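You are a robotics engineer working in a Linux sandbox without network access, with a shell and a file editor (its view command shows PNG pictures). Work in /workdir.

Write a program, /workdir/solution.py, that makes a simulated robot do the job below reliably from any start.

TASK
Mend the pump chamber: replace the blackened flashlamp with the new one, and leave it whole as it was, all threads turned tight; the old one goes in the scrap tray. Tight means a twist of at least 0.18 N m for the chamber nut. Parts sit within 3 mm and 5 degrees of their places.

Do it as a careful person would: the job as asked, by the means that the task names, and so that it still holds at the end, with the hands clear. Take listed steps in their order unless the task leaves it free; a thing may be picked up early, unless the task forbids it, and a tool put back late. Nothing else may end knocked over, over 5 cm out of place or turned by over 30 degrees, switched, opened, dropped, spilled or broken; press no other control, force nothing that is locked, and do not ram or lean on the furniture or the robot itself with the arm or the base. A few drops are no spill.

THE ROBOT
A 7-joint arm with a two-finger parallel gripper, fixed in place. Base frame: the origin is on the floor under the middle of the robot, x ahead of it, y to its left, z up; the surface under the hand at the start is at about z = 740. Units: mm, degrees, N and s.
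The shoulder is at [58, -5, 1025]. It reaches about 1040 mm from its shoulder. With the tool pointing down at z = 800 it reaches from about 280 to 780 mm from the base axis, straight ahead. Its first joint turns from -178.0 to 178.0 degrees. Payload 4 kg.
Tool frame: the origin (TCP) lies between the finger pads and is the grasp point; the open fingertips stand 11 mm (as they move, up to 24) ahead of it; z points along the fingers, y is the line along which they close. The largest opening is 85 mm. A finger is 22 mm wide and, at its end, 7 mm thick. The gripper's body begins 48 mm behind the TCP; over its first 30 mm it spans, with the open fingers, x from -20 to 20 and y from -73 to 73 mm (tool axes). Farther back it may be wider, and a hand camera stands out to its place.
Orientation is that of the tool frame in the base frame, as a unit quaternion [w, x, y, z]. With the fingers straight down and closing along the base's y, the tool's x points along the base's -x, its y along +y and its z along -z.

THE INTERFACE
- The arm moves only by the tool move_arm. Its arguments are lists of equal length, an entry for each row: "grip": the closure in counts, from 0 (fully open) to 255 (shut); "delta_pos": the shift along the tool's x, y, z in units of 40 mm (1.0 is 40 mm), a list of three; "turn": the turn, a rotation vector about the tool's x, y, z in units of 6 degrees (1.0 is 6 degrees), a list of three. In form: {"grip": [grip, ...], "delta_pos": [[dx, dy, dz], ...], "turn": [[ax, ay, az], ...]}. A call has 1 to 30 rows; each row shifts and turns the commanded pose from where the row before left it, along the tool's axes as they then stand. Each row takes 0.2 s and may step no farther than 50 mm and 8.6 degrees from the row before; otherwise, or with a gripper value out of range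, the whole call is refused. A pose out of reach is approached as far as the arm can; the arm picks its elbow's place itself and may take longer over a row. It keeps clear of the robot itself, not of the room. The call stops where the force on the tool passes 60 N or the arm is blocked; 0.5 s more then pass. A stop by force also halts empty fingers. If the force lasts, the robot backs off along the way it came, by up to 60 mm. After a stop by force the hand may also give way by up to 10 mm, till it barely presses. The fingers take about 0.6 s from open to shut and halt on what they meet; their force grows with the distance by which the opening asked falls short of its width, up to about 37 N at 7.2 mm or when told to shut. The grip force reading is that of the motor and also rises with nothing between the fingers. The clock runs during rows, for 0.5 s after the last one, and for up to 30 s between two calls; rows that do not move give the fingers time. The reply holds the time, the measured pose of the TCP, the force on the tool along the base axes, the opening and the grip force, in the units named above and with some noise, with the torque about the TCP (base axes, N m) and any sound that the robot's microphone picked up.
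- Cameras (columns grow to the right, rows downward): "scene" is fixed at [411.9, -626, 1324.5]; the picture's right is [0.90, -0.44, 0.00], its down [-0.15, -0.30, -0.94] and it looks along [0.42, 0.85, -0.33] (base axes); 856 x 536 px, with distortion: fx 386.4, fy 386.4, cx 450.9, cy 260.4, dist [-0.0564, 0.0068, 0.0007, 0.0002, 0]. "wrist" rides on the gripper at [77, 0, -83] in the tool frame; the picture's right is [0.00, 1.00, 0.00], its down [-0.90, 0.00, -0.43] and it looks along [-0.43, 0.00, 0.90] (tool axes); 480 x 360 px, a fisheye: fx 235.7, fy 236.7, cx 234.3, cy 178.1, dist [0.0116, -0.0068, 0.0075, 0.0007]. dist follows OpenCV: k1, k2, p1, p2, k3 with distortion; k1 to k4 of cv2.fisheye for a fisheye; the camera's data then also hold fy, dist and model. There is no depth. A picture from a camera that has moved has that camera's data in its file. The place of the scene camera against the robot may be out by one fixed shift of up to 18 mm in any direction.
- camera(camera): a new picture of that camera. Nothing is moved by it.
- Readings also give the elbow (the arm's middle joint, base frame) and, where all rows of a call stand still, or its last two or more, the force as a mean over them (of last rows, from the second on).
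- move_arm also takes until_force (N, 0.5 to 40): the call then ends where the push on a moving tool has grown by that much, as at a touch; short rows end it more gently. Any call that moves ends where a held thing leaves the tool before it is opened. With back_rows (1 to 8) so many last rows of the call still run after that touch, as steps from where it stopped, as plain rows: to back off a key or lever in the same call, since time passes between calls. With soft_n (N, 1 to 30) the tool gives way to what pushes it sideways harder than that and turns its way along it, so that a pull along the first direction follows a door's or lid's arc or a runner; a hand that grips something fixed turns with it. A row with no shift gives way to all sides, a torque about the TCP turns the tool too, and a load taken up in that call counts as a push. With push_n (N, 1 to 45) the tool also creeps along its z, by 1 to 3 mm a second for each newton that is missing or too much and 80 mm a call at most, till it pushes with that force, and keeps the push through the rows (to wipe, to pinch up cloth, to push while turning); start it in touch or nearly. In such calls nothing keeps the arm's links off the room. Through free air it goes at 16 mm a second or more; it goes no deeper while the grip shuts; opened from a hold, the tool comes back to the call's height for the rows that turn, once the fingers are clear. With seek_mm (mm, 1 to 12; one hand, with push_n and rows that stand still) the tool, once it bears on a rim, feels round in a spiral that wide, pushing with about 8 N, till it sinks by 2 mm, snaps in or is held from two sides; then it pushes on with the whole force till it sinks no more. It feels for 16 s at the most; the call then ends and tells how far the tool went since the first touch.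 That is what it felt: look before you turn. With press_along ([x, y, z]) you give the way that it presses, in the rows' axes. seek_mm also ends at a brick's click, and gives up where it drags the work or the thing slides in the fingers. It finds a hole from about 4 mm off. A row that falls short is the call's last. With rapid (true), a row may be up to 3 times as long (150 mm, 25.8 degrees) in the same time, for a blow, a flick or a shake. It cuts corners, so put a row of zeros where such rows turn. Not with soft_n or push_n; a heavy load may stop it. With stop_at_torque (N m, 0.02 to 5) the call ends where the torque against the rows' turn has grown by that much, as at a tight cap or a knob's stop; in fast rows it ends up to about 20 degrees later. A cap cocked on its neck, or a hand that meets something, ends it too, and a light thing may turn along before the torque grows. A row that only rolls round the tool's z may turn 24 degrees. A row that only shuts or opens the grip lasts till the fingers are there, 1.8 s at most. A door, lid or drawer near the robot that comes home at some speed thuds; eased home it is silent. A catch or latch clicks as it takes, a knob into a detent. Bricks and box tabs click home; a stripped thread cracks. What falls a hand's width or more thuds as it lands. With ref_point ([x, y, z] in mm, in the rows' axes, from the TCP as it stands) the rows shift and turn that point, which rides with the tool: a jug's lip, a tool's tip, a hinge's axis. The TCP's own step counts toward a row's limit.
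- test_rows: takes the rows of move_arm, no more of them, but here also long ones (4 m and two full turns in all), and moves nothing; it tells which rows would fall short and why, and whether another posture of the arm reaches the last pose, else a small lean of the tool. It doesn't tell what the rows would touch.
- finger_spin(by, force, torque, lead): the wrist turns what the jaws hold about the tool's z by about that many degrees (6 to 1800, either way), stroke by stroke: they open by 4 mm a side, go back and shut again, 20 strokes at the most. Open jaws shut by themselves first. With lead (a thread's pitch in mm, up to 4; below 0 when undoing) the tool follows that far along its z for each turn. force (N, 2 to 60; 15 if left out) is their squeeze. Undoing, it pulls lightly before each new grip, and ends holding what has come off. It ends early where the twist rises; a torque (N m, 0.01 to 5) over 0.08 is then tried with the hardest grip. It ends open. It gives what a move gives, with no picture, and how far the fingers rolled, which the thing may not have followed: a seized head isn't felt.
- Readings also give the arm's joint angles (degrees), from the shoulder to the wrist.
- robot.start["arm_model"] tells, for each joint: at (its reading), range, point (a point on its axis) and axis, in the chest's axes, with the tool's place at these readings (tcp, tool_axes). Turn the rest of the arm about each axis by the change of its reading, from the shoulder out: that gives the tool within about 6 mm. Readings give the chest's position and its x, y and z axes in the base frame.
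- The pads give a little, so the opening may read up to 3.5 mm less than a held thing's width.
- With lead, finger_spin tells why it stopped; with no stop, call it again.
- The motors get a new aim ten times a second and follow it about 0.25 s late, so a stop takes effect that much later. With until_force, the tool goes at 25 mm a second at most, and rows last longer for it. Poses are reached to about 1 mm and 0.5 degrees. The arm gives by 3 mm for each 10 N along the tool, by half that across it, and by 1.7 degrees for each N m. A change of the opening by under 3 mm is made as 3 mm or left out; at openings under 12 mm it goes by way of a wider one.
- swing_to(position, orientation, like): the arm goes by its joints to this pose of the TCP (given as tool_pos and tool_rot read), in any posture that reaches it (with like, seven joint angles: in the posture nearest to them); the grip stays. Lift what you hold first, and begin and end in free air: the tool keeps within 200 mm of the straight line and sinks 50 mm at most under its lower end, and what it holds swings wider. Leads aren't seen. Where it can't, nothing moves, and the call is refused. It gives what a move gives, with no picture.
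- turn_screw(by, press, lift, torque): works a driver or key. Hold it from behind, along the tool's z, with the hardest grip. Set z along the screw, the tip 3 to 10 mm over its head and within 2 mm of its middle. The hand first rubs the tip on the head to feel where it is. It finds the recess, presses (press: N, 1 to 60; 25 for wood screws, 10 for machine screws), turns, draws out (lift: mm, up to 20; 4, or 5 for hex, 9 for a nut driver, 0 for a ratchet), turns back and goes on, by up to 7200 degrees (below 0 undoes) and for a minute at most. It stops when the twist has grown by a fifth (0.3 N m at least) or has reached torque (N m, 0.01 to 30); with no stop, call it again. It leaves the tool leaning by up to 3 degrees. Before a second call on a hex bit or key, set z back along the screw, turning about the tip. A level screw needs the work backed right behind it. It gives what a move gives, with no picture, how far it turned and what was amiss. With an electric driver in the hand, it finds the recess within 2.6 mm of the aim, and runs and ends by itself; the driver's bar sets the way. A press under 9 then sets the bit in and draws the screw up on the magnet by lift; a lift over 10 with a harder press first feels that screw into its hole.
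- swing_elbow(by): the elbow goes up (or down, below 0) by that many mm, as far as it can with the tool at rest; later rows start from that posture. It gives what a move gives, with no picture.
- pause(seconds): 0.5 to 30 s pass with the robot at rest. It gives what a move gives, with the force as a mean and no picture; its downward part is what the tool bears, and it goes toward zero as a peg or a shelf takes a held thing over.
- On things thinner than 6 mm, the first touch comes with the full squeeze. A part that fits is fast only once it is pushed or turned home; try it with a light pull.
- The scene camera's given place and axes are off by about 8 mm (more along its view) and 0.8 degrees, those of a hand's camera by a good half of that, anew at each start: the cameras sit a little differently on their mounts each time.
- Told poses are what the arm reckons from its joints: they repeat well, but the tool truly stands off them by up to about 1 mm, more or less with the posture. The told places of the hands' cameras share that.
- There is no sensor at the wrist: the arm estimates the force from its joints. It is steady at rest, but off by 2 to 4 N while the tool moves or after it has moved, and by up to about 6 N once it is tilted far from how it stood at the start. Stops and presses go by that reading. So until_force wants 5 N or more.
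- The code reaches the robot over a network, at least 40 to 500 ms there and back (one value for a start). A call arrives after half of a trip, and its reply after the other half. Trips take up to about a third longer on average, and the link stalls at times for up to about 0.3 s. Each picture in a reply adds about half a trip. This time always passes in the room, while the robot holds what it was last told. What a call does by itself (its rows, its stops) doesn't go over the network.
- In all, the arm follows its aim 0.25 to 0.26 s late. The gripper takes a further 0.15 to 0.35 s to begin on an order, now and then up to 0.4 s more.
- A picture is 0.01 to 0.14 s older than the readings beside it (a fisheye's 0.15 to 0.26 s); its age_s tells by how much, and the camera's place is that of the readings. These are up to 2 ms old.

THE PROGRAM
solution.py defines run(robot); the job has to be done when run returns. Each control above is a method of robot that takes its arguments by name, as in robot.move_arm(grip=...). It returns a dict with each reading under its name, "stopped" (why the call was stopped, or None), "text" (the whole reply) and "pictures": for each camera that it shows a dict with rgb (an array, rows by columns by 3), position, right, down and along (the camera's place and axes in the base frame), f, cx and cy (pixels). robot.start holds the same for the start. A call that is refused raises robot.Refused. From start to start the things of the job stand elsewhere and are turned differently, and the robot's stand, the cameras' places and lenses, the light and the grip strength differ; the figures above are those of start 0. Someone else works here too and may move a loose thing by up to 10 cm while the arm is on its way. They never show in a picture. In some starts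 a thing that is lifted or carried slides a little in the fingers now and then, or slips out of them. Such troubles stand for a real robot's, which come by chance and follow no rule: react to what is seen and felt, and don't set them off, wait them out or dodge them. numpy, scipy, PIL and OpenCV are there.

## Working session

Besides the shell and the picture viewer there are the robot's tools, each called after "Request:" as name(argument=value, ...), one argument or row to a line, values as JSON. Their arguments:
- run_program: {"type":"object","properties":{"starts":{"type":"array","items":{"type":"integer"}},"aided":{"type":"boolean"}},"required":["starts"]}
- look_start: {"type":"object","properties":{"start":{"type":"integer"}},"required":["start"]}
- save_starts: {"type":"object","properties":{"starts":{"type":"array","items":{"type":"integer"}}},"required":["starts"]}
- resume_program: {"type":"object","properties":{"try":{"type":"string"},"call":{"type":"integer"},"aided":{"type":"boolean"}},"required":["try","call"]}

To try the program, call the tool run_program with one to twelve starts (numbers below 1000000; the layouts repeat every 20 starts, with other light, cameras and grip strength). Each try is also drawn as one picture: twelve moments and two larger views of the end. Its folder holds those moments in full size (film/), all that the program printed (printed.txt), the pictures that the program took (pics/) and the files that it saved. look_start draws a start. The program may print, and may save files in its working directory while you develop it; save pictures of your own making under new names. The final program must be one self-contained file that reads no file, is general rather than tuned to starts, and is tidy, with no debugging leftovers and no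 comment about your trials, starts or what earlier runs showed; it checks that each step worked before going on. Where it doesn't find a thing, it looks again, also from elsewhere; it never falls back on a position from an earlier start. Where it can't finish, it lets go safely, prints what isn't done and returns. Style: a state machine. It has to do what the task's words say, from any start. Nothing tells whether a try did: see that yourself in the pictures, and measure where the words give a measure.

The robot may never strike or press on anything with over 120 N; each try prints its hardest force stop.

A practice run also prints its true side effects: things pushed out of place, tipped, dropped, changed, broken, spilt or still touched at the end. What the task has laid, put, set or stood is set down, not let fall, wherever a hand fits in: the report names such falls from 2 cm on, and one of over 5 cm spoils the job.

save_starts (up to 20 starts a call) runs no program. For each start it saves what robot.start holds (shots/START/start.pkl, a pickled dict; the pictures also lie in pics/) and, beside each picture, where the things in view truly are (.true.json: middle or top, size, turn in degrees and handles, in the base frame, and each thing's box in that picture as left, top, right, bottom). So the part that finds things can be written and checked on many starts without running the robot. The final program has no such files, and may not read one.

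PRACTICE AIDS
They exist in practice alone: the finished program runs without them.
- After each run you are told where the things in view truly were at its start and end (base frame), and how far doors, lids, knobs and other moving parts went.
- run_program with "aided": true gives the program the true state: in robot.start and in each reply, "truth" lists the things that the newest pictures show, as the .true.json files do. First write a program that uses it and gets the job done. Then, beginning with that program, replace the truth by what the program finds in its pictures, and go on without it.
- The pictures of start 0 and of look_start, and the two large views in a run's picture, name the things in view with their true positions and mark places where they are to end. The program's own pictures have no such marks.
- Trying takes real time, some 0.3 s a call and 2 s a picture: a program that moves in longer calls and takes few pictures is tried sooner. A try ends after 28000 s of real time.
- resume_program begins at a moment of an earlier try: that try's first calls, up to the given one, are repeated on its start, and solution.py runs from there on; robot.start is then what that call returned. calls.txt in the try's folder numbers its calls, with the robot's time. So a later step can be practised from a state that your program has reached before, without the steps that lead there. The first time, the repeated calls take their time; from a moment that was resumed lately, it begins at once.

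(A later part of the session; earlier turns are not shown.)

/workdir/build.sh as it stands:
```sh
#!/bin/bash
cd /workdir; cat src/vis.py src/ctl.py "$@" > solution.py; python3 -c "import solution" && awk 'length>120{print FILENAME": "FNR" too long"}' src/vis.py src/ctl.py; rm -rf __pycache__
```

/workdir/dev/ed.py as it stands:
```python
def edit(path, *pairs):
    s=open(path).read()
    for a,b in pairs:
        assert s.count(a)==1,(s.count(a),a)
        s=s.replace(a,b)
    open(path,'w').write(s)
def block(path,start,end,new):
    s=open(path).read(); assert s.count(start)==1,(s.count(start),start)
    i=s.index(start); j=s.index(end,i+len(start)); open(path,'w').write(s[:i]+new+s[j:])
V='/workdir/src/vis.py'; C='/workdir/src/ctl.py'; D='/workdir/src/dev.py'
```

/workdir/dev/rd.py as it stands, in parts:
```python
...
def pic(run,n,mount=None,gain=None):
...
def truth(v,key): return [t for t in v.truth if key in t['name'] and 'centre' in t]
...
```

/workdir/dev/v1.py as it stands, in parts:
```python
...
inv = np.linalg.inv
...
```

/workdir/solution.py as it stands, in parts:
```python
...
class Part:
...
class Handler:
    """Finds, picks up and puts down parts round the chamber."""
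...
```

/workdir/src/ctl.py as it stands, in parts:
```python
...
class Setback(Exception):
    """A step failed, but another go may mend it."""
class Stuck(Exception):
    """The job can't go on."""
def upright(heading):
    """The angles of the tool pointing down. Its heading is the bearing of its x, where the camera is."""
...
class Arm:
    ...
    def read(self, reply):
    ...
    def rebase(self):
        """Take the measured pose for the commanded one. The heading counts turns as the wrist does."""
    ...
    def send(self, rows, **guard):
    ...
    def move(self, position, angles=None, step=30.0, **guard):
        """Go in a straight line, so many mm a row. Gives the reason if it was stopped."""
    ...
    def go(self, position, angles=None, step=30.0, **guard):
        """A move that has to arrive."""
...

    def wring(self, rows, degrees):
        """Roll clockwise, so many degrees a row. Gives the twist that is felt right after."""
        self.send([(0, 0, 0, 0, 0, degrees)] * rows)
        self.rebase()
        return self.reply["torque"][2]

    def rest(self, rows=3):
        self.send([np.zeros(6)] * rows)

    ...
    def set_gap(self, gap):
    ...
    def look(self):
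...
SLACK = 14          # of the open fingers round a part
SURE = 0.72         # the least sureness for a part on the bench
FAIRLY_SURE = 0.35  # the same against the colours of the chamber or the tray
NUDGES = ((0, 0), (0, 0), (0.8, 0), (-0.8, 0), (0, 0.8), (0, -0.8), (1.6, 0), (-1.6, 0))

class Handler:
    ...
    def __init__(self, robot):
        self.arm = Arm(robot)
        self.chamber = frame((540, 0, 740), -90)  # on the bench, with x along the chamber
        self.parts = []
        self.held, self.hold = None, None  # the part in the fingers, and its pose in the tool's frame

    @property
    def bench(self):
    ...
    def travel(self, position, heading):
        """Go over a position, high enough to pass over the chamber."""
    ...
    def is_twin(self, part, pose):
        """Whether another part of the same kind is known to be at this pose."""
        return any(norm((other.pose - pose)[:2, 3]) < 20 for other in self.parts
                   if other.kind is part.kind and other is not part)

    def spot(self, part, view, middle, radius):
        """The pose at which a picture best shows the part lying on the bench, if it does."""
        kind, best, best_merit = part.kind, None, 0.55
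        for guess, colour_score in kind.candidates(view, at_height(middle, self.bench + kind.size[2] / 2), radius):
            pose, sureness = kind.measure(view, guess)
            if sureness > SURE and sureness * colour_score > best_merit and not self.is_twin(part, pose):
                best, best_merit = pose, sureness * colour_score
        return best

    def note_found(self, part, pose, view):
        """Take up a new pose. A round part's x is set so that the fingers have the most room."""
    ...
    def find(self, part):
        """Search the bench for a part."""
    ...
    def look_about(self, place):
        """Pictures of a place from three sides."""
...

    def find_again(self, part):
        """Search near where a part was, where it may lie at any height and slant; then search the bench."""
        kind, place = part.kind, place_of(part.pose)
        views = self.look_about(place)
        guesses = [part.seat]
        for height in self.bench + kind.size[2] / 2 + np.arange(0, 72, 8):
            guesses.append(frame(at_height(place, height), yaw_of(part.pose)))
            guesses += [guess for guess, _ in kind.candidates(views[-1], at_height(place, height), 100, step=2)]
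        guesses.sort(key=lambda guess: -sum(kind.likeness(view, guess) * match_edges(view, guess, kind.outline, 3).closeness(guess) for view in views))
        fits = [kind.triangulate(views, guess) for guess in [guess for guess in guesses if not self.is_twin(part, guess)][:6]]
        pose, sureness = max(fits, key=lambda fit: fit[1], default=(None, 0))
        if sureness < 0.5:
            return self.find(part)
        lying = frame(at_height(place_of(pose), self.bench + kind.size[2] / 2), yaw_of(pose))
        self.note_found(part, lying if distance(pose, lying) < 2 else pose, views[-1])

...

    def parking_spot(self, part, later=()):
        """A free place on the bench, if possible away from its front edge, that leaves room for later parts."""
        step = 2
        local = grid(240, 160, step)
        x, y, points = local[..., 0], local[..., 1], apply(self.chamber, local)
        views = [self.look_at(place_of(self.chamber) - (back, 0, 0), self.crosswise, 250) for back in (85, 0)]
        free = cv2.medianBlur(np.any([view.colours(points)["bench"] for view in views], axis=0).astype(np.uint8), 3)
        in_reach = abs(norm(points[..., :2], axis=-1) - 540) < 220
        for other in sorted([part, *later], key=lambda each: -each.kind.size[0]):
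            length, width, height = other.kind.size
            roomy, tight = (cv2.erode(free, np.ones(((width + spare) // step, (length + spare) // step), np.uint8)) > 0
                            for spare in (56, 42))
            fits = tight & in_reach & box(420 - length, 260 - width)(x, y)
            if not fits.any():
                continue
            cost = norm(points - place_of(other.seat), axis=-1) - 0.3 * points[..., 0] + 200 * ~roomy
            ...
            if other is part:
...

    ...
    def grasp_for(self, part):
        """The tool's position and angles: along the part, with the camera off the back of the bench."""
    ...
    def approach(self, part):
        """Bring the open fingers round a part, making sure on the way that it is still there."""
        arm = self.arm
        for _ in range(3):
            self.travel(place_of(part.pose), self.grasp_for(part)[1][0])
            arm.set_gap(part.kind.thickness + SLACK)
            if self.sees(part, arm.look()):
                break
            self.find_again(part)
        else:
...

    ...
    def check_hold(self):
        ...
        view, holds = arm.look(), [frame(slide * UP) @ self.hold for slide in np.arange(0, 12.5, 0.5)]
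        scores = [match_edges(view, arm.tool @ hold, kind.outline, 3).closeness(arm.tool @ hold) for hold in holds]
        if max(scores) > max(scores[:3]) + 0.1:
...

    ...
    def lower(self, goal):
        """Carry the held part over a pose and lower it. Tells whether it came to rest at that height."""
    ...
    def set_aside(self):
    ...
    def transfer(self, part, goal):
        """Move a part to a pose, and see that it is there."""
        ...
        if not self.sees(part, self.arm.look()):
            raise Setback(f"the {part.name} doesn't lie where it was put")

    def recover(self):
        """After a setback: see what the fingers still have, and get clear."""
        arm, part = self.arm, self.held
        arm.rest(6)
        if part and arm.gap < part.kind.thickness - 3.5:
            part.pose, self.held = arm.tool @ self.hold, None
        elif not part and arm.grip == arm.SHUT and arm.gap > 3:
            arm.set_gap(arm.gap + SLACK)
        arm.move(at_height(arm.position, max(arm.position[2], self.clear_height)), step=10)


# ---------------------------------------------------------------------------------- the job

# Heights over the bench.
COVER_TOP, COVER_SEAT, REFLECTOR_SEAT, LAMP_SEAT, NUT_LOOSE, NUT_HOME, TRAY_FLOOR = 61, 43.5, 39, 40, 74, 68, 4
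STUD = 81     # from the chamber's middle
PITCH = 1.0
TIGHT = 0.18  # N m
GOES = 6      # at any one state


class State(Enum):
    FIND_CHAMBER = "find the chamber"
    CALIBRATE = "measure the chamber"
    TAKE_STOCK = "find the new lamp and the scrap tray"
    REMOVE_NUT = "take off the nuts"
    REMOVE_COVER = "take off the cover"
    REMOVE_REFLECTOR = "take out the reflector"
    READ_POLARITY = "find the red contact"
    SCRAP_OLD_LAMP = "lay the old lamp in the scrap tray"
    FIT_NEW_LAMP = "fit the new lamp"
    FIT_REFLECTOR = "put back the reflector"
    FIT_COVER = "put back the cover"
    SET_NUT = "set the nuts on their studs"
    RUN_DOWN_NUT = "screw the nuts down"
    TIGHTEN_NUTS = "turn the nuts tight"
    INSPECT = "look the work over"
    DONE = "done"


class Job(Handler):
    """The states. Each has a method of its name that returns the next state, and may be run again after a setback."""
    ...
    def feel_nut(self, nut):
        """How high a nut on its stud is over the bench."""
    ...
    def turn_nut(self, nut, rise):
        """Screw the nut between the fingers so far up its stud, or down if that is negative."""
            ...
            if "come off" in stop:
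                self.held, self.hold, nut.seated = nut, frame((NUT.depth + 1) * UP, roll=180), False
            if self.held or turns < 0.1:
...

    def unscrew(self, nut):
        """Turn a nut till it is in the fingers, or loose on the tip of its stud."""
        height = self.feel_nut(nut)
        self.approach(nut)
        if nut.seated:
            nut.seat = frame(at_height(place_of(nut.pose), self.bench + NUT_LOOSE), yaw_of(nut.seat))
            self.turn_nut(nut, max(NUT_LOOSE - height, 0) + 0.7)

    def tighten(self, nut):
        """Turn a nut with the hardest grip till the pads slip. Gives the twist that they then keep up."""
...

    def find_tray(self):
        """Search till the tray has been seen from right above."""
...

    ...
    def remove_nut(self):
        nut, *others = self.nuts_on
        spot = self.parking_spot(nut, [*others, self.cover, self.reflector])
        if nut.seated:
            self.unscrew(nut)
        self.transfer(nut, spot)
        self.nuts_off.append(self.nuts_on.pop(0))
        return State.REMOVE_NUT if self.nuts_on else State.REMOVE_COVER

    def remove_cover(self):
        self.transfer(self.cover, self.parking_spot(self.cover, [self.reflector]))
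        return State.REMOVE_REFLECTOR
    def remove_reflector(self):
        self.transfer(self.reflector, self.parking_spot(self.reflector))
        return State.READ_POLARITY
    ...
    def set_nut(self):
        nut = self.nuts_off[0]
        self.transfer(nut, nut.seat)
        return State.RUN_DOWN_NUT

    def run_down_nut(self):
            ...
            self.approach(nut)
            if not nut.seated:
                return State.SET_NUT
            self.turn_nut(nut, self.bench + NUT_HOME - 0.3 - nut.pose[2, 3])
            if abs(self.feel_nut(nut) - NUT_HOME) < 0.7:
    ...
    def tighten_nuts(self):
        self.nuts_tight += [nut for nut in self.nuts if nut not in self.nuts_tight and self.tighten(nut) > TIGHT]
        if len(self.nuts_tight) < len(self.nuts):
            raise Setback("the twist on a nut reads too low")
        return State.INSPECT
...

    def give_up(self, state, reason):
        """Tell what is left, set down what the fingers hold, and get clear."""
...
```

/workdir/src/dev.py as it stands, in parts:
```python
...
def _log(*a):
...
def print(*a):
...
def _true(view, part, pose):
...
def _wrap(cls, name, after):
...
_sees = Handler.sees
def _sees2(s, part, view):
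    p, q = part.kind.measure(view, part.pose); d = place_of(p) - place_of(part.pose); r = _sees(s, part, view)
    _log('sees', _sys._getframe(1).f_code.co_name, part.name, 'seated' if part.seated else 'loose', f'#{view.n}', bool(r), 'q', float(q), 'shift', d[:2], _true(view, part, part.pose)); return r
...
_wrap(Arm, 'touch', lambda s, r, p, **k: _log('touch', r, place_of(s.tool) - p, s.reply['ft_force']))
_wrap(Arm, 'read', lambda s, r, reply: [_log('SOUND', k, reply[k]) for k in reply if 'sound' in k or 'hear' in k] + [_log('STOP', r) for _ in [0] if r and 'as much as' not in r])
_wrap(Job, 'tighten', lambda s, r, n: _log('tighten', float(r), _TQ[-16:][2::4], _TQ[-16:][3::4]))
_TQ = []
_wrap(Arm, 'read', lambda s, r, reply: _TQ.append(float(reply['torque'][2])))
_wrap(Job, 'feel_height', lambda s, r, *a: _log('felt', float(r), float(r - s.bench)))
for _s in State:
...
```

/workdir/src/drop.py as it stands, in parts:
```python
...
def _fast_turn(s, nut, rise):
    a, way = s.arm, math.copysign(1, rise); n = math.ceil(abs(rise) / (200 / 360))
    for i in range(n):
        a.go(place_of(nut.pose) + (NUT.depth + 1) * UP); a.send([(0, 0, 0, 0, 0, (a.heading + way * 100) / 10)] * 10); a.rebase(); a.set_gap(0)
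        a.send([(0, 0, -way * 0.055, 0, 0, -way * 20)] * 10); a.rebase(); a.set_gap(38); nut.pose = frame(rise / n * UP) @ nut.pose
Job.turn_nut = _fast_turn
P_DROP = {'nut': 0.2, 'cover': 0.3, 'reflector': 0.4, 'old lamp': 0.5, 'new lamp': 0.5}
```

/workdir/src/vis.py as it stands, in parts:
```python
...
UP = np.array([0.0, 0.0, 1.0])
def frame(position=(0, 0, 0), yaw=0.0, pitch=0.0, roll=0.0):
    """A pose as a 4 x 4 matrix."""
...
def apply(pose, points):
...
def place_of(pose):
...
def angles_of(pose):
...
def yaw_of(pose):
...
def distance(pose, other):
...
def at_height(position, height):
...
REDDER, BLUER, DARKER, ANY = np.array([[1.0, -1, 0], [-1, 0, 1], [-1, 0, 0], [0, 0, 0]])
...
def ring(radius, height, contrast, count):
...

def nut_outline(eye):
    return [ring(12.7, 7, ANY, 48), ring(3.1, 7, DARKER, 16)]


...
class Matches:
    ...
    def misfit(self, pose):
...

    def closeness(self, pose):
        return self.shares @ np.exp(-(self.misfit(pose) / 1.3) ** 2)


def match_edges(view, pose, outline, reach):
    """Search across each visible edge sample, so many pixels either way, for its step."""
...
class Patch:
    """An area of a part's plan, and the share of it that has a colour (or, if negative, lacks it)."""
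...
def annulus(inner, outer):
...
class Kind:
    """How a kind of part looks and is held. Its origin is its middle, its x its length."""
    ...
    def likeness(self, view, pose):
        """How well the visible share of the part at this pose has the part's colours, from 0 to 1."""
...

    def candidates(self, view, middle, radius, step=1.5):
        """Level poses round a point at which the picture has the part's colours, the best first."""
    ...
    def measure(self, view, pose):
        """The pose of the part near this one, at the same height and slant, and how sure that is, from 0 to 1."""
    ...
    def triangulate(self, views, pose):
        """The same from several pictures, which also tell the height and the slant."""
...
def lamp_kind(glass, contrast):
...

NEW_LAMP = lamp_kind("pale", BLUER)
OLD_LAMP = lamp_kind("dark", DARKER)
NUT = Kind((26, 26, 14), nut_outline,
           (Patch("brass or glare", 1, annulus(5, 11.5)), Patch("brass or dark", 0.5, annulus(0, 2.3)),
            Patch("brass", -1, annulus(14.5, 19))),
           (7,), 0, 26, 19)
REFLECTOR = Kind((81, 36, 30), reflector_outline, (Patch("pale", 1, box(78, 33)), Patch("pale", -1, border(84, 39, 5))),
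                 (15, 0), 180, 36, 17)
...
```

```bash
cd /workdir/dev && cp ../src/ctl.py ../src/ctl_v2.py && cp ../src/vis.py ../src/vis_v2.py && python3 - <<'E'
from ed import *
edit(V,
('''def nut_outline(eye):
    return [ring(12.7, 7, ANY, 48), ring(3.1, 7, DARKER, 16)]
''','''def nut_outline(rim, eye):
    return [ring(12.7, rim, ANY, 48), ring(3.1, 7, DARKER, 16)]
'''),
('''NEW_LAMP = lamp_kind("pale", BLUER)
OLD_LAMP = lamp_kind("dark", DARKER)
NUT = Kind((26, 26, 14), nut_outline,
           (Patch("brass or glare", 1, annulus(5, 11.5)), Patch("brass or dark", 0.5, annulus(0, 2.3)),
            Patch("brass", -1, annulus(14.5, 19))),
           (7,), 0, 26, 19)
''','''def nut_kind(rim):
    patches = (Patch("brass or glare", 1, annulus(5, 11.5)), Patch("brass or dark", 0.5, annulus(0, 2.3)),
               Patch("brass", -1, annulus(14.5, 19)))
    return Kind((26, 26, 14), partial(nut_outline, rim), patches, (rim,), 0, 26, 19)


NEW_LAMP, OLD_LAMP = lamp_kind("pale", BLUER), lamp_kind("dark", DARKER)
NUT, UPTURNED_NUT = nut_kind(7), nut_kind(3)
'''))
block(C,'    def wring(self, rows, degrees):','    def rest(','')
edit(C,
('''SURE = 0.72         # the least sureness for a part on the bench
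FAIRLY_SURE = 0.35  # the same against the colours of the chamber or the tray
''','''VERY_SURE = 0.72    # the least sureness for a part that may be anywhere
SURE = 0.6          # for one that is measured where it is expected
FAIRLY_SURE = 0.35  # for one that is only checked there, against any background
BASE = 170, 70, 24  # the size of the chamber's base
'''),
('''        self.parts = []
        self.held, self.hold = None, None  # the part in the fingers, and its pose in the tool's frame
''','''        self.parts = []
        self.at_hand = None                # the part that is being worked on
        self.held, self.hold = None, None  # the part in the fingers, and its pose in the tool's frame
'''),
('''        """Whether another part of the same kind is known to be at this pose."""
        return any(norm((other.pose - pose)[:2, 3]) < 20 for other in self.parts
                   if other.kind is part.kind and other is not part)
''','''        """Whether another part of the same name is known to be at this pose."""
        return any(norm((other.pose - pose)[:2, 3]) < 20 for other in self.parts
                   if other.name == part.name and other is not part)

    def on_bench(self, part):
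        return part is not self.held and part.pose[2, 3] - part.kind.size[2] / 2 < self.bench + 2
'''),
("if sureness > SURE and sureness * colour_score","if sureness > VERY_SURE and sureness * colour_score"),
)
block(C,'    def find_again(self, part):','    def parking_spot(','''    def fit_nearby(self, part, kind, views):
        """The pose, at any height and slant, at which the pictures best show a part near where it was."""
        def possible(pose):
            bottom = apply(inv(self.chamber), place_of(pose)) - (kind.size[2] / 2 - 4) * UP
            return not (abs(bottom) < np.multiply(BASE, (0.5, 0.5, 1))).all() and not self.is_twin(part, pose)

        def promise(pose):
            return sum(kind.likeness(view, pose) * kind.closeness(view, pose) for view in views)

        guesses = [part.seat]
        for height in self.bench + kind.size[2] / 2 + np.arange(0, 72, 8):
            place = at_height(place_of(part.pose), height)
            guesses.append(frame(place, yaw_of(part.pose)))
            guesses += [guess for guess, _ in kind.candidates(views[-1], place, 100, step=2)]
        fits = [kind.triangulate(views, guess) for guess in sorted(filter(possible, guesses), key=promise)[-6:]]
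        return max((fit for fit in fits if possible(fit[0])), key=lambda fit: fit[1], default=(None, 0))

    def find_again(self, part):
        """Search near where a part was, then on the whole bench."""
        views = self.look_about(place_of(part.pose))
        kinds = [part.kind] if part.kind.period else [NUT, UPTURNED_NUT]
        pose, sureness, kind = max(((*self.fit_nearby(part, kind, views), kind) for kind in kinds),
                                   key=lambda fit: fit[1])
        if sureness < 0.5:
            return self.find(part)
        part.kind, off_seat = kind, place_of(pose) - place_of(part.seat)
        if norm(off_seat[:2]) < 2.5 and off_seat[2] < 2.5:
            part.pose, part.seated = frame(at_height(place_of(part.seat), pose[2, 3]), yaw_of(part.seat)), True
        else:
            lying = frame(at_height(place_of(pose), self.bench + kind.size[2] / 2), yaw_of(pose))
            self.note_found(part, lying if distance(pose, lying) < 2 else pose, views[-1])

    def sees(self, part, view, least=FAIRLY_SURE):
        """Whether a picture shows the part about where it was. Its pose is brought up to date."""
        pose, sureness = part.kind.measure(view, part.pose)
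        if sureness < least or distance(pose, part.pose) > (3 if part.seated else 6):
            return False
        if sureness > SURE and not (part.seated and part.kind.period):
            part.pose = pose
        return True

''')
edit(V,('''    def candidates(self, view, middle, radius, step=1.5):''','''    def closeness(self, view, pose):
        """How near the picture's edges come to those of the part at this pose, from 0 to 1."""
        found = match_edges(view, pose, self.outline, 3)
        return found.shares @ np.exp(-(found.misfit(pose) / 1.3) ** 2)

    def candidates(self, view, middle, radius, step=1.5):'''),
('''

    def closeness(self, pose):
        return self.shares @ np.exp(-(self.misfit(pose) / 1.3) ** 2)
''','\n'))
edit(C,
("[match_edges(view, arm.tool @ hold, kind.outline, 3).closeness(arm.tool @ hold) for hold in holds]","[kind.closeness(view, arm.tool @ hold) for hold in holds]"),
('''        arm = self.arm
        for _ in range(3):
            self.travel(place_of(part.pose), self.grasp_for(part)[1][0])
            arm.set_gap(part.kind.thickness + SLACK)
            if self.sees(part, arm.look()):
''','''        arm, self.at_hand = self.arm, part
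        for least in SURE if self.on_bench(part) else FAIRLY_SURE, FAIRLY_SURE:
            self.travel(place_of(part.pose), self.grasp_for(part)[1][0])
            arm.set_gap(part.kind.thickness + SLACK)
            if self.sees(part, arm.look(), least):
'''),
('''            raise Setback(f"the {part.name} doesn't lie where it was put")

    def recover(self):
        """After a setback: see what the fingers still have, and get clear."""
''','''            raise Setback(f"the {part.name} doesn't lie where it was put")
        self.at_hand = None

    def park(self, part, later=()):
        if not self.on_bench(part):
            self.transfer(part, self.parking_spot(part, later))

    def get_clear(self):
        """After a setback: see what the fingers still have, and go up."""
'''),
('''    DONE = "done"
''','''    RECOVER = "see where things are"
    DONE = "done"
'''),
('''        height = self.feel_nut(nut)
        self.approach(nut)
        if nut.seated:
            nut.seat = frame(at_height(place_of(nut.pose), self.bench + NUT_LOOSE), yaw_of(nut.seat))
            self.turn_nut(nut, max(NUT_LOOSE - height, 0) + 0.7)
''','''        height = self.feel_nut(nut)
        self.approach(nut)
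        if nut.seated:
            nut.seat = frame(at_height(place_of(nut.pose), self.bench + NUT_LOOSE), yaw_of(nut.seat))
            self.turn_nut(nut, max(NUT_LOOSE - height, 0) + 0.7)
            nut.seated = False
'''),
("self.held, self.hold, nut.seated = nut, frame((NUT.depth + 1) * UP, roll=180), False","self.held, self.hold = nut, frame((NUT.depth + 1) * UP, roll=180)"),
('''        spot = self.parking_spot(nut, [*others, self.cover, self.reflector])
        if nut.seated:
            self.unscrew(nut)
        self.transfer(nut, spot)
''','''        if not self.on_bench(nut):
            spot = self.parking_spot(nut, [*others, self.cover, self.reflector])
            if nut.seated:
                self.unscrew(nut)
            self.transfer(nut, spot)
'''),
("self.transfer(self.cover, self.parking_spot(self.cover, [self.reflector]))","self.park(self.cover, [self.reflector])"),
("self.transfer(self.reflector, self.parking_spot(self.reflector))","self.park(self.reflector)"),
('''        self.transfer(nut, nut.seat)
''','''        if not nut.seated:
            self.transfer(nut, nut.seat)
'''),
("self.tighten(nut) > TIGHT]","self.tighten(nut)]"),
("a nut reads too low","a nut stays too low"),
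)
block(C,'    def tighten(self, nut):','    def find_tray(','''    def wring(self, nut, **guard):
        """One tightening stroke with the hardest grip. Gives the reason if it was stopped."""
        arm, position = self.arm, place_of(nut.pose) + NUT.depth * UP
        arm.go(position, upright(self.crosswise + 28))
        arm.set_gap(0)
        stop = arm.move(position, upright(self.crosswise - 28), **guard)
        arm.set_gap(NUT.thickness + SLACK)
        return stop

    def tighten(self, nut):
        """Turn a nut till the pads slip on it. Tells whether it took enough twist on the way."""
        self.approach(nut)
        self.wring(nut)
        tight = any("torque" in self.wring(nut, stop_at_torque=TIGHT + TWIST_ERROR) for _ in range(4))
        for _ in range(2):
            self.wring(nut)
        return tight

''')
edit(C,('''STUD = 81     # from the chamber's middle
PITCH = 1.0
TIGHT = 0.18  # N m
GOES = 6      # at any one state
''','''STUD = 81           # from the chamber's middle
PITCH = 1.0
TIGHT = 0.18        # N m
TWIST_ERROR = 0.12  # N m, of the arm's reading
GOES = 7            # at any one state
'''))
s=open(C).read(); i=s.index('    def give_up(self')
s=s[:i]+'''    def recover(self):
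        self.get_clear()
        if self.at_hand and not self.held:
            self.find_again(self.at_hand)
        return self.step

    def give_up(self, reason):
        """Tell what is left, set down what the fingers hold, and get clear."""
        states = list(State)
        left = states[states.index(self.step):states.index(State.RECOVER)]
        print(f"Stopped: {reason}. Not done: {'; '.join(state.value for state in left)}.")
        for _ in range(3):
            with suppress(Setback, self.arm.robot.Refused):
                self.get_clear()
                if self.held:
                    self.set_aside()
                if not self.held:
                    return

    def work(self):
        state, goes = State.FIND_CHAMBER, Counter()
        while state is not State.DONE:
            if state is not State.RECOVER:
                self.step = state
            goes[self.step, state] += 1
            if goes[self.step, state] > GOES:
                raise Stuck(f"too many goes to {state.value}")
            try:
                state = getattr(self, state.name.lower())()
            except Setback as setback:
                print(f"Another go to {state.value}: {setback}")
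                state = State.RECOVER


def run(robot):
    job = Job(robot)
    try:
        job.work()
    except (Stuck, robot.Refused) as reason:
        job.give_up(reason)
    else:
        print("The new lamp is in, the chamber is shut and tight, and the old lamp is in the scrap tray.")
'''
open(C,'w').write(s)
edit(D,("def _sees2(s, part, view):","def _sees2(s, part, view, *a):"),("r = _sees(s, part, view)","r = _sees(s, part, view, *a)"),
("""_wrap(Job, 'tighten', lambda s, r, n: _log('tighten', float(r), _TQ[-16:][2::4], _TQ[-16:][3::4]))
_TQ = []
_wrap(Arm, 'read', lambda s, r, reply: _TQ.append(float(reply['torque'][2])))
""","""_wrap(Job, 'tighten', lambda s, r, n: _log('tighten', r))
_wrap(Job, 'wring', lambda s, r, n, **k: _log('wring', k, r[:30]))
_wrap(Handler, 'fit_nearby', lambda s, r, p, k, v: _log('nearby', p.name, k.levels, f'#{v[-1].n}', *([] if r[0] is None else [apply(inv(s.chamber), place_of(r[0])), angles_of(r[0]), 'q', float(r[1]), _true(v[-1], p, r[0])])))
"""),("and 'as much as' not in r]","and 'as much as' not in r and 'amount asked' not in r]"))
edit('/workdir/src/drop.py',
("""        a.go(place_of(nut.pose) + (NUT.depth + 1) * UP); a.send([(0, 0, 0, 0, 0, (a.heading + way * 100) / 10)] * 10); a.rebase(); a.set_gap(0)
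        a.send([(0, 0, -way * 0.055, 0, 0, -way * 20)] * 10); a.rebase(); a.set_gap(38); nut.pose = frame(rise / n * UP) @ nut.pose
""","""        a.send([(0, 0, 0, 0, 0, (a.heading + way * 100) / 10)] * 10 + [np.zeros(6)] * 4); a.rebase(); a.move(place_of(nut.pose) + (NUT.depth + 1) * UP, upright(-way * 100)); a.set_gap(0)
        a.send([(0, 0, -way * 0.055, 0, 0, -way * 20)] * 10 + [np.zeros(6)] * 2); a.set_gap(40); a.rebase(); nut.pose = frame(rise / n * UP) @ nut.pose
"""),("n = math.ceil(abs(rise) / (200 / 360))","n = math.ceil(abs(rise) / (200 / 360)) + 1"))
E
cd ..; ./build.sh src/dev.py src/drop.py
```

```text
(no output)
```

```bash
cd /workdir/dev && python3 - <<'E'
from ed import *
edit(C,('''            part.pose, part.seated = frame(at_height(place_of(part.seat), pose[2, 3]), yaw_of(part.seat)), True
''','''            part.pose, part.seated = part.seat if kind.period else frame(off_seat) @ part.seat, True
'''))
E
cd .. && ./build.sh && cp solution.py dev/sol.py && cat > dev/t16.py <<'E'
from rd import *
import sol, time, types
KIND={'nut':[sol.NUT,sol.UPTURNED_NUT],'cover':[sol.COVER],'reflector':[sol.REFLECTOR],'old lamp':[sol.OLD_LAMP],'new lamp':[sol.NEW_LAMP]}
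KEY={'nut': 'nut', 'cover': 'chamber cover', 'reflector': 'refl', 'old lamp': 'black', 'new lamp': 'new'}
Z={'nut':74,'cover':43.5,'reflector':39,'old lamp':40,'new lamp':40}
def case(a):
    run,n,name,at=a; views=[pic(run,k) for k in (n-2,n-1,n)]; h=sol.Handler.__new__(sol.Handler); h.chamber=views[0].p['chamber']; h.parts=[]
    out=[]
    for k in KIND[name]:
        seat=h.chamber@frame((np.sign(at[0])*81*(name=='nut'),0,Z[name]))
        p=sol.Part(name,k,h.chamber@frame(at),seat); t0=time.time(); pose,q=h.fit_nearby(p,k,views)
        T=truth(views[-1],KEY[name]); t=min(T,key=lambda t:norm(t['centre']-place_of(p.pose))) if T else None
        out.append(f"{run} {n} {name} {k.levels} q {q:.2f} "+(f"{apply(inv(h.chamber),place_of(pose))} {angles_of(pose)} {t and (t['centre']-place_of(pose), t['yaw'],t['tilt'])}" if pose is not None else '')+f" {time.time()-t0:.0f}s")
    return '\n'.join(out)
if __name__=='__main__':
    C=[('027_start28',71,'reflector',(0,0,60)),('027_start28',80,'reflector',(-30,-10,60)),('027_start31',52,'nut',(-81,0,90)),('027_start12',34,'nut',(81,0,90)),('027_start17',102,'nut',(81,90,40)),('027_start17',106,'nut',(61,96,7)),('027_start19',72,'reflector',(166,-48,40)),('027_start13',34,'nut',(81,0,90)),('027_start13',84,'old lamp',(0,0,80)),('027_start13',98,'new lamp',(15,90,80)),('027_start13',124,'nut',(82,90,7)),('027_start13',142,'nut',(-40,90,7)),('027_start6',81,'new lamp',(178,-72,7)),('027_start6',109,'cover',(55,99,40))]
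    from multiprocessing import Pool
    for r in Pool(4).map(case,C): print(r)
E
cd dev; nproc; OMP_NUM_THREADS=1 python3 t16.py
```

```text
2
027_start28 71 reflector (15, 0) q 0.58 [-3.66  8.19 49.55] [ 92.01 -12.21   2.13] (array([-2.75, -1.43, -9.05]), -88.0, 8) 4s
027_start28 80 reflector (15, 0) q 0.34 [47.53 18.95 40.43] [90.56  3.94 18.34] None 4s
027_start31 52 nut (7,) q 0.99 [-80.96  -0.21  73.98] [0.   0.57 0.36] (array([ 0.12,  0.06, -0.08]), -32.0, 0) 1s
027_start31 52 nut (3,) q 0.59 [-80.94  -0.17  77.86] [0.   0.87 0.42] (array([ 0.08,  0.08, -3.96]), -32.0, 0) 1s
027_start12 34 nut (7,) q 0.99 [80.93 -0.12 73.54] [0.   0.92 0.24] (array([0.03, 0.63, 0.76]), 159.0, 0) 1s
027_start12 34 nut (3,) q 0.62 [80.96 -0.07 77.47] [0.   1.5  0.26] (array([-0.02,  0.66, -3.17]), 159.0, 0) 1s
027_start17 102 nut (7,) q 0.76 [60.81 96.53  2.77] [0.   0.53 1.68] (array([-0.98, -0.54,  4.23]), 103.0, 180) 1s
027_start17 102 nut (3,) q 0.95 [60.89 96.59  6.15] [-0.   -0.68  1.31] (array([-1.04, -0.46,  0.85]), 103.0, 180) 1s
027_start17 106 nut (7,) q 0.88 [60.98 96.54  3.59] [0.   0.84 0.02] (array([-1.  , -0.37,  3.41]), 103.0, 180) 1s
027_start17 106 nut (3,) q 0.94 [60.96 96.6   7.05] [-90.06   0.24  -0.6 ] (array([-1.06, -0.39, -0.05]), 103.0, 180) 1s
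027_start19 72 reflector (15, 0) q 1.00 [166.26 -47.02  14.21] [-86.9   -0.04  -0.89] (array([-0.5 ,  0.34,  0.79]), -87.0, 0) 4s
027_start13 34 nut (7,) q 0.97 [81.14 -0.15 74.01] [0.   0.09 0.03] (array([0.33, 0.03, 0.09]), -44.0, 0) 1s
027_start13 34 nut (3,) q 0.59 [81.13 -0.14 77.87] [-0.    0.72 -0.05] (array([ 0.33,  0.01, -3.77]), -44.0, 0) 1s
027_start13 84 old lamp (0,) q 0.63 [-0.25 -0.33 39.85] [-89.93  -0.55   0.  ] (array([ 0.54, -0.37,  0.25]), -90.0, 79) 9s
027_start13 98 new lamp (0,) q 0.95 [15.52 95.16  5.45] [-88.46  -0.17   0.  ] (array([0.04, 0.38, 0.65]), -89.0, 7) 9s
027_start13 124 nut (7,) q 0.93 [43.14 67.58  7.53] [ 0.    1.46 -0.44] (array([ 0.62, -0.  , -0.43]), -96.0, 0) 1s
027_start13 124 nut (3,) q 0.74 [43.09 67.65 11.24] [ 0.    2.84 -0.44] (array([ 0.55, -0.04, -4.14]), -96.0, 0) 1s
027_start13 142 nut (7,) q 0.94 [-31.59  72.8    7.49] [0.   0.75 1.62] (array([ 0.42, -0.73, -0.39]), 88.0, 0) 1s
027_start13 142 nut (3,) q 0.75 [-31.47  72.83  11.24] [0.   1.78 1.26] (array([ 0.39, -0.6 , -4.14]), 88.0, 0) 1s
027_start6 81 new lamp (0,) q 0.96 [178.5  -73.75   5.39] [-116.17   -0.18    0.  ] (array([0.11, 0.33, 0.51]), -116.0, 8) 7s
027_start6 109 cover (17.5,) q 1.00 [55.02 99.32 17.77] [-92.67  -0.26   0.07] (array([-0.2 ,  0.19, -0.87]), -93.0, 0) 4s
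```

```bash
cd /workdir && ./build.sh src/dev.py src/drop.py
```

```text
(no output)
```

Request:
run_program(
  starts=[28,31,12,19,4,35,1,9,22,30,3,7],
  aided=true,
)

```text
start 28: the program ran to its end; ended at 1483 s after 793 calls; force stops 0; side effects: none; picture: runs/030_start28/film.png
truly, at the start (base frame, mm): new flashlamp middle [650.0, 23.0, 746.0], turned 147.0 degrees; chamber cover middle [540.0, 80.0, 783.0], turned -90.0 degrees; chamber nut middle [540.0, 161.0, 808.0], turned -90.0 degrees; chamber nut middle [540.0, -1.0, 808.0], turned -90.0 degrees; scrap tray top [624.0, 354.0, 744.0], turned -83.0 degrees
truly, at the end (base frame, mm): chamber cover middle [540.0, 80.0, 783.0], turned -90.0 degrees; chamber nut middle [540.0, 161.0, 808.0], turned -175.0 degrees; chamber nut middle [540.0, -1.0, 808.0], turned -27.0 degrees; blackened flashlamp middle [624.0, 354.0, 750.0], turned -83.0 degrees; scrap tray top [624.0, 354.0, 744.0], turned -83.0 degrees; scrap tray middle [624.0, 354.0, 751.0], turned -83.0 degrees; pump chamber leaflet middle [845.0, -32.0, 873.0], turned -90.0 degrees; blue lens cap middle [509.0, 492.0, 746.0], turned -90.0 degrees; red lens cap middle [573.0, 492.0, 746.0], turned -90.0 degrees; yellow lens cap middle [445.0, 492.0, 746.0], turned -90.0 degrees; purple lens cap middle [637.0, 492.0, 746.0], turned -90.0 degrees; green lens cap middle [701.0, 492.0, 746.0], turned -90.0 degrees; microscope leaflet middle [851.0, 410.0, 873.0], turned 90.0 degrees
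Stopped: the nut is nowhere to be seen. Not done: turn the nuts tight; look the work over.

start 31: the program ran to its end; ended at 1160 s after 541 calls; force stops 0; side effects: none; picture: runs/030_start31/film.png
truly, at the start (base frame, mm): new flashlamp middle [652.0, -266.0, 746.0], turned 116.0 degrees; chamber cover middle [640.0, -70.0, 783.0], turned -90.0 degrees; chamber nut middle [640.0, 11.0, 808.0], turned -90.0 degrees; chamber nut middle [640.0, -151.0, 808.0], turned -90.0 degrees; scrap tray top [755.0, 207.0, 744.0], turned -75.0 degrees; yellow lens cap middle [545.0, 342.0, 746.0], turned -90.0 degrees; blue lens cap middle [609.0, 342.0, 746.0], turned -90.0 degrees
truly, at the end (base frame, mm): 
Stopped: too many goes to put back the reflector. Not done: put back the reflector; put ba

start 12: the program ran to its end; ended at 1063 s after 506 calls; force stops 0; side effects: none; picture: runs/030_start12/film.png
truly, at the start (base frame, mm): new flashlamp middle [661.0, -85.0, 746.0], turned 175.0 degrees; chamber cover middle [540.0, -70.0, 783.0], turned -90.0 degrees; chamber nut middle [540.0, 11.0, 808.0], turned -90.0 degrees; chamber nut middle [540.0, -151.0, 808.0], turned -90.0 degrees; scrap tray top [638.0, 200.0, 744.0], turned -68.0 degrees; pump chamber leaflet middle [844.0, -181.0, 873.0], turned -89.0 degrees
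truly, at the end (base frame, mm): new flashlamp middle [608.0, -56.0, 760.0], turned -30.0 degrees; ceramic reflector middle [638.0, -5.0, 755.0], turned -90.0 degrees; chamber cover middle [453.0, -70.0, 757.0], turned -90.0 degrees; chamber nut middle [563.0, 68.0, 747.0], turned -55.0 degrees; chamber nut middle [630.0, -150.0, 747.0], turned -78.0 degrees; blackened flashlamp middle [641.0, 200.0, 750.0], turned -68.0 degrees; scrap tray top [638.0, 200.0, 744.0], turned -68.0 degrees; pump chamber leaflet middle [844.0, -181.0, 873.0], turned -89.0 degrees; scrap tray middle [638.0, 200.0, 751.0], turned -68.0 degrees; red lens cap middle [573.0, 342.0, 746.0], turned -90.0 degrees; purple lens cap middle [637.0, 342.0, 746.0], turned -90.0 degrees; blue lens cap middle [509.0, 342.0, 746.0], turned -90.0 degrees; microscope leaflet middle [851.0, 260.0, 873.0], turned 90.0 degrees; green lens cap middle [701.0, 342.0, 746.0], turned -90.0 degrees; yellow lens cap middle [445.0, 342.0, 746.0], turned -90.0 degrees
Stopped: too many goes to fit the new lamp. Not done: fit the new lamp; put back the refle

start 19: the program ran to its end; ended at 1812 s after 866 calls; force stops 0; side effects: none; picture: runs/030_start19/film.png
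truly, at the start (base frame, mm): new flashlamp middle [665.0, -132.0, 746.0], turned 81.0 degrees; chamber cover middle [540.0, -70.0, 783.0], turned -90.0 degrees; chamber nut middle [540.0, 11.0, 808.0], turned -90.0 degrees; chamber nut middle [540.0, -151.0, 808.0], turned -90.0 degrees; scrap tray top [669.0, 148.0, 744.0], turned -102.0 degrees
truly, at the end (base frame, mm): chamber cover middle [540.0, -70.0, 783.0], turned -90.0 degrees; chamber nut middle [540.0, 11.0, 808.0], turned 175.0 degrees; chamber nut middle [540.0, -151.0, 808.0], turned -19.0 degrees; blackened flashlamp middle [670.0, 147.0, 750.0], turned -103.0 degrees; scrap tray top [669.0, 148.0, 744.0], turned -102.0 degrees; scrap tray middle [669.0, 148.0, 751.0], turned -102.0 degrees; pump chamber leaflet middle [831.0, -183.0, 873.0], turned -92.0 degrees
The new lamp is in, the chamber is shut and tight, and the old lamp is in the scrap tray.

start 4: the program ran to its end; ended at 1084 s after 473 calls; force stops 0; side effects: none; picture: runs/030_start4/film.png
truly, at the start (base frame, mm): new flashlamp middle [518.0, -173.0, 746.0], turned -1.0 degrees; chamber cover middle [490.0, -20.0, 783.0], turned -90.0 degrees; chamber nut middle [490.0, 61.0, 808.0], turned -90.0 degrees; chamber nut middle [490.0, -101.0, 808.0], turned -90.0 degrees; scrap tray top [602.0, 165.0, 744.0], turned -73.0 degrees; pump chamber leaflet middle [804.0, -133.0, 873.0], turned -84.0 degrees; scrap tray middle [602.0, 165.0, 751.0], turned -73.0 degrees
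truly, at the end (base frame, mm): new flashlamp middle [563.0, -27.0, 746.0], turned -90.0 degrees; ceramic reflector middle [409.0, -20.0, 755.0], turned -90.0 degrees; chamber cover middle [595.0, -48.0, 757.0], turned -90.0 degrees; chamber nut middle [509.0, 140.0, 747.0], turned 4.0 degrees; chamber nut middle [413.0, -103.0, 747.0], turned -79.0 degrees; blackened flashlamp middle [608.0, 167.0, 750.0], turned -73.0 degrees; scrap tray top [602.0, 165.0, 744.0], turned -73.0 degrees; scrap tray middle [602.0, 165.0, 751.0], turned -73.0 degrees; pump chamber leaflet middle [804.0, -133.0, 873.0], turned -84.0 degrees; microscope leaflet middle [801.0, 310.0, 873.0], turned 90.0 degrees; red lens cap middle [523.0, 392.0, 746.0], turned -90.0 degrees; purple lens cap middle [587.0, 392.0, 746.0], turned -90.0 degrees; blue lens cap middle [459.0, 392.0, 746.0], turned -90.0 degrees; blue cage plate middle [962.0, -10.0, 745.0], turned 90.0 degrees
Stopped: too many goes to fit the new lamp. Not done: fit the new lamp; put back the refle

start 35: the program ran to its end; ended at 1678 s after 782 calls; force stops 0; side effects: none; picture: runs/030_start35/film.png
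truly, at the start (base frame, mm): new flashlamp middle [489.0, -276.0, 746.0], turned 58.0 degrees; chamber cover middle [540.0, -20.0, 783.0], turned -90.0 degrees; chamber nut middle [540.0, 61.0, 808.0], turned -90.0 degrees; chamber nut middle [540.0, -101.0, 808.0], turned -90.0 degrees; scrap tray top [616.0, 217.0, 744.0], turned -63.0 degrees; scrap tray middle [616.0, 217.0, 751.0], turned -63.0 degrees; pump chamber leaflet middle [825.0, -135.0, 873.0], turned -88.0 degrees
truly, at the end (base frame, mm): chamber cover middle [540.0, -20.0, 783.0], turned -90.0 degrees; chamber nut middle [540.0, 61.0, 808.0], turned 176.0 degrees; chamber nut middle [540.0, -101.0, 808.0], turned 175.0 degrees; blackened flashlamp middle [615.0, 219.0, 750.0], turned -63.0 degrees; scrap tray top [616.0, 217.0, 744.0], turned -63.0 degrees; scrap tray middle [616.0, 217.0, 751.0], turned -63.0 degrees; pump chamber leaflet middle [825.0, -135.0, 873.0], turned -88.0 degrees; blue lens cap middle [509.0, 392.0, 746.0], turned -90.0 degrees; red lens cap middle [573.0, 392.0, 746.0], turned -90.0 degrees; yellow lens cap middle [445.0, 392.0, 746.0], turned -90.0 degrees; purple lens cap middle [637.0, 392.0, 746.0], turned -90.0 degrees; green lens cap middle [701.0, 392.0, 746.0], turned -90.0 degrees; microscope leaflet middle [851.0, 310.0, 873.0], turned 90.0 degrees
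Stopped: the nut is nowhere to be seen. Not done: turn the nuts tight; look the work over.

start 1: the program ran to its end; ended at 1343 s after 689 calls; force stops 0; side effects: none; picture: runs/030_start1/film.png
truly, at the start (base frame, mm): new flashlamp middle [486.0, -323.0, 746.0], turned 136.0 degrees; chamber cover middle [490.0, -20.0, 783.0], turned -90.0 degrees; chamber nut middle [490.0, 61.0, 808.0], turned -90.0 degrees; chamber nut middle [490.0, -101.0, 808.0], turned -90.0 degrees; scrap tray top [581.0, 213.0, 744.0], turned -119.0 degrees; pump chamber leaflet middle [778.0, -122.0, 873.0], turned -90.0 degrees
truly, at the end (base frame, mm): chamber cover middle [491.0, -21.0, 783.0], turned -90.0 degrees; chamber nut middle [490.0, 61.0, 808.0], turned -180.0 degrees; chamber nut middle [490.0, -101.0, 808.0], turned 86.0 degrees; blackened flashlamp middle [582.0, 213.0, 750.0], turned -119.0 degrees; scrap tray top [581.0, 214.0, 744.0], turned -119.0 degrees; pump chamber leaflet middle [778.0, -122.0, 873.0], turned -90.0 degrees; scrap tray middle [581.0, 214.0, 751.0], turned -119.0 degrees
Stopped: the nut is nowhere to be seen. Not done: turn the nuts tight; look the work over.

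start 9: the program ran to its end; ended at 948 s after 469 calls; force stops 0; side effects: none; picture: runs/030_start9/film.png
truly, at the start (base frame, mm): new flashlamp middle [672.0, 54.0, 746.0], turned -77.0 degrees; chamber cover middle [540.0, 80.0, 783.0], turned -90.0 degrees; chamber nut middle [540.0, 161.0, 808.0], turned -90.0 degrees; chamber nut middle [540.0, -1.0, 808.0], turned -90.0 degrees; scrap tray top [604.0, 312.0, 744.0], turned -122.0 degrees
truly, at the end (base frame, mm): new flashlamp middle [540.0, 80.0, 780.0], turned -90.0 degrees; ceramic reflector middle [599.0, 81.0, 755.0], turned -93.0 degrees; chamber cover middle [453.0, 80.0, 757.0], turned -90.0 degrees; chamber nut middle [629.0, 162.0, 747.0], turned -71.0 degrees; chamber nut middle [632.0, -7.0, 747.0], turned -79.0 degrees; blackened flashlamp middle [607.0, 310.0, 750.0], turned -122.0 degrees; scrap tray top [604.0, 312.0, 744.0], turned -122.0 degrees; scrap tray middle [604.0, 312.0, 751.0], turned -122.0 degrees; pump chamber leaflet middle [820.0, -26.0, 873.0], turned -87.0 degrees; red lens cap middle [573.0, 492.0, 746.0], turned -90.0 degrees; blue lens cap middle [509.0, 492.0, 746.0], turned -90.0 degrees; purple lens cap middle [637.0, 492.0, 746.0], turned -90.0 degrees; microscope leaflet middle [851.0, 410.0, 873.0], turned 90.0 degrees; yellow lens cap middle [445.0, 492.0, 746.0], turned -90.0 degrees; green lens cap middle [701.0, 492.0, 746.0], turned -90.0 degrees
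Stopped: too many goes to put back the reflector. Not done: put back the reflector; put ba

start 22: the program ran to its end; ended at 1789 s after 824 calls; force stops 0; side effects: none; picture: runs/030_start22/film.png
truly, at the start (base frame, mm): new flashlamp middle [585.0, -15.0, 746.0], turned 114.0 degrees; chamber cover middle [490.0, -20.0, 783.0], turned -90.0 degrees; chamber nut middle [490.0, 61.0, 808.0], turned -90.0 degrees; chamber nut middle [490.0, -101.0, 808.0], turned -90.0 degrees; scrap tray top [573.0, 225.0, 744.0], turned -107.0 degrees; pump chamber leaflet middle [782.0, -125.0, 873.0], turned -92.0 degrees
truly, at the end (base frame, mm): chamber cover middle [490.0, -20.0, 783.0], turned -90.0 degrees; chamber nut middle [490.0, 61.0, 808.0], turned 179.0 degrees; chamber nut middle [490.0, -101.0, 808.0], turned 179.0 degrees; blackened flashlamp middle [575.0, 224.0, 750.0], turned -107.0 degrees; scrap tray top [573.0, 225.0, 744.0], turned -107.0 degrees; scrap tray middle [573.0, 225.0, 751.0], turned -107.0 degrees; pump chamber leaflet middle [782.0, -125.0, 873.0], turned -92.0 degrees
The new lamp is in, the chamber is shut and tight, and the old lamp is in the scrap tray.

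start 30: the program ran to its end; ended at 1837 s after 860 calls; force stops 0; side effects: none; picture: runs/030_start30/film.png
truly, at the start (base frame, mm): new flashlamp middle [631.0, -120.0, 746.0], turned -136.0 degrees; chamber cover middle [540.0, -20.0, 783.0], turned -90.0 degrees; chamber nut middle [540.0, 61.0, 808.0], turned -90.0 degrees; chamber nut middle [540.0, -101.0, 808.0], turned -90.0 degrees; scrap tray top [658.0, 264.0, 744.0], turned -72.0 degrees
truly, at the end (base frame, mm): chamber cover middle [540.0, -20.0, 783.0], turned -90.0 degrees; chamber nut middle [540.0, 61.0, 808.0], turned -22.0 degrees; chamber nut middle [540.0, -101.0, 808.0], turned 179.0 degrees; blackened flashlamp middle [657.0, 264.0, 750.0], turned -72.0 degrees; scrap tray top [659.0, 264.0, 744.0], turned -72.0 degrees; scrap tray middle [659.0, 264.0, 751.0], turned -72.0 degrees; pump chamber leaflet middle [860.0, -133.0, 873.0], turned -88.0 degrees
The new lamp is in, the chamber is shut and tight, and the old lamp is in the scrap tray.

start 3: the program ran to its end; ended at 1046 s after 548 calls; force stops 0; side effects: none; picture: runs/030_start3/film.png
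truly, at the start (base frame, mm): new flashlamp middle [497.0, -231.0, 746.0], turned -63.0 degrees; chamber cover middle [540.0, -20.0, 783.0], turned -90.0 degrees; chamber nut middle [540.0, 61.0, 808.0], turned -90.0 degrees; chamber nut middle [540.0, -101.0, 808.0], turned -90.0 degrees; scrap tray top [659.0, 249.0, 744.0], turned -94.0 degrees; yellow lens cap middle [445.0, 392.0, 746.0], turned -90.0 degrees; blue lens cap middle [509.0, 392.0, 746.0], turned -90.0 degrees; red lens cap middle [573.0, 392.0, 746.0], turned -90.0 degrees; purple lens cap middle [637.0, 392.0, 746.0], turned -90.0 degrees; scrap tray middle [659.0, 249.0, 751.0], turned -94.0 degrees
truly, at the end (base frame, mm): new flashlamp middle [540.0, -19.0, 780.0], turned -90.0 degrees; ceramic reflector middle [218.0, 84.0, 61.0], turned 65.0 degrees; chamber cover middle [645.0, -21.0, 757.0], turned -90.0 degrees; chamber nut middle [613.0, 116.0, 747.0], turned 120.0 degrees; chamber nut middle [574.0, -182.0, 747.0], turned -148.0 degrees; blackened flashlamp middle [664.0, 248.0, 750.0], turned -94.0 degrees; pump chamber leaflet middle [841.0, -131.0, 873.0], turned -91.0 degrees; scrap tray middle [659.0, 249.0, 751.0], turned -94.0 degrees
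Stopped: the reflector is nowhere to be seen. Not done: put back the reflector; put back t

start 7: the program ran to its end; ended at 753 s after 302 calls; force stops 0; side effects: none; picture: runs/030_start7/film.png
truly, at the start (base frame, mm): new flashlamp middle [494.0, -199.0, 746.0], turned 80.0 degrees; chamber cover middle [540.0, -20.0, 783.0], turned -90.0 degrees; chamber nut middle [540.0, 61.0, 808.0], turned -90.0 degrees; chamber nut middle [540.0, -101.0, 808.0], turned -90.0 degrees; scrap tray top [645.0, 229.0, 744.0], turned -98.0 degrees; pump chamber leaflet middle [827.0, -137.0, 873.0], turned -92.0 degrees
truly, at the end (base frame, mm): 
Stopped: the cover is nowhere to be seen. Not done: take off the cover; take out the refle
```

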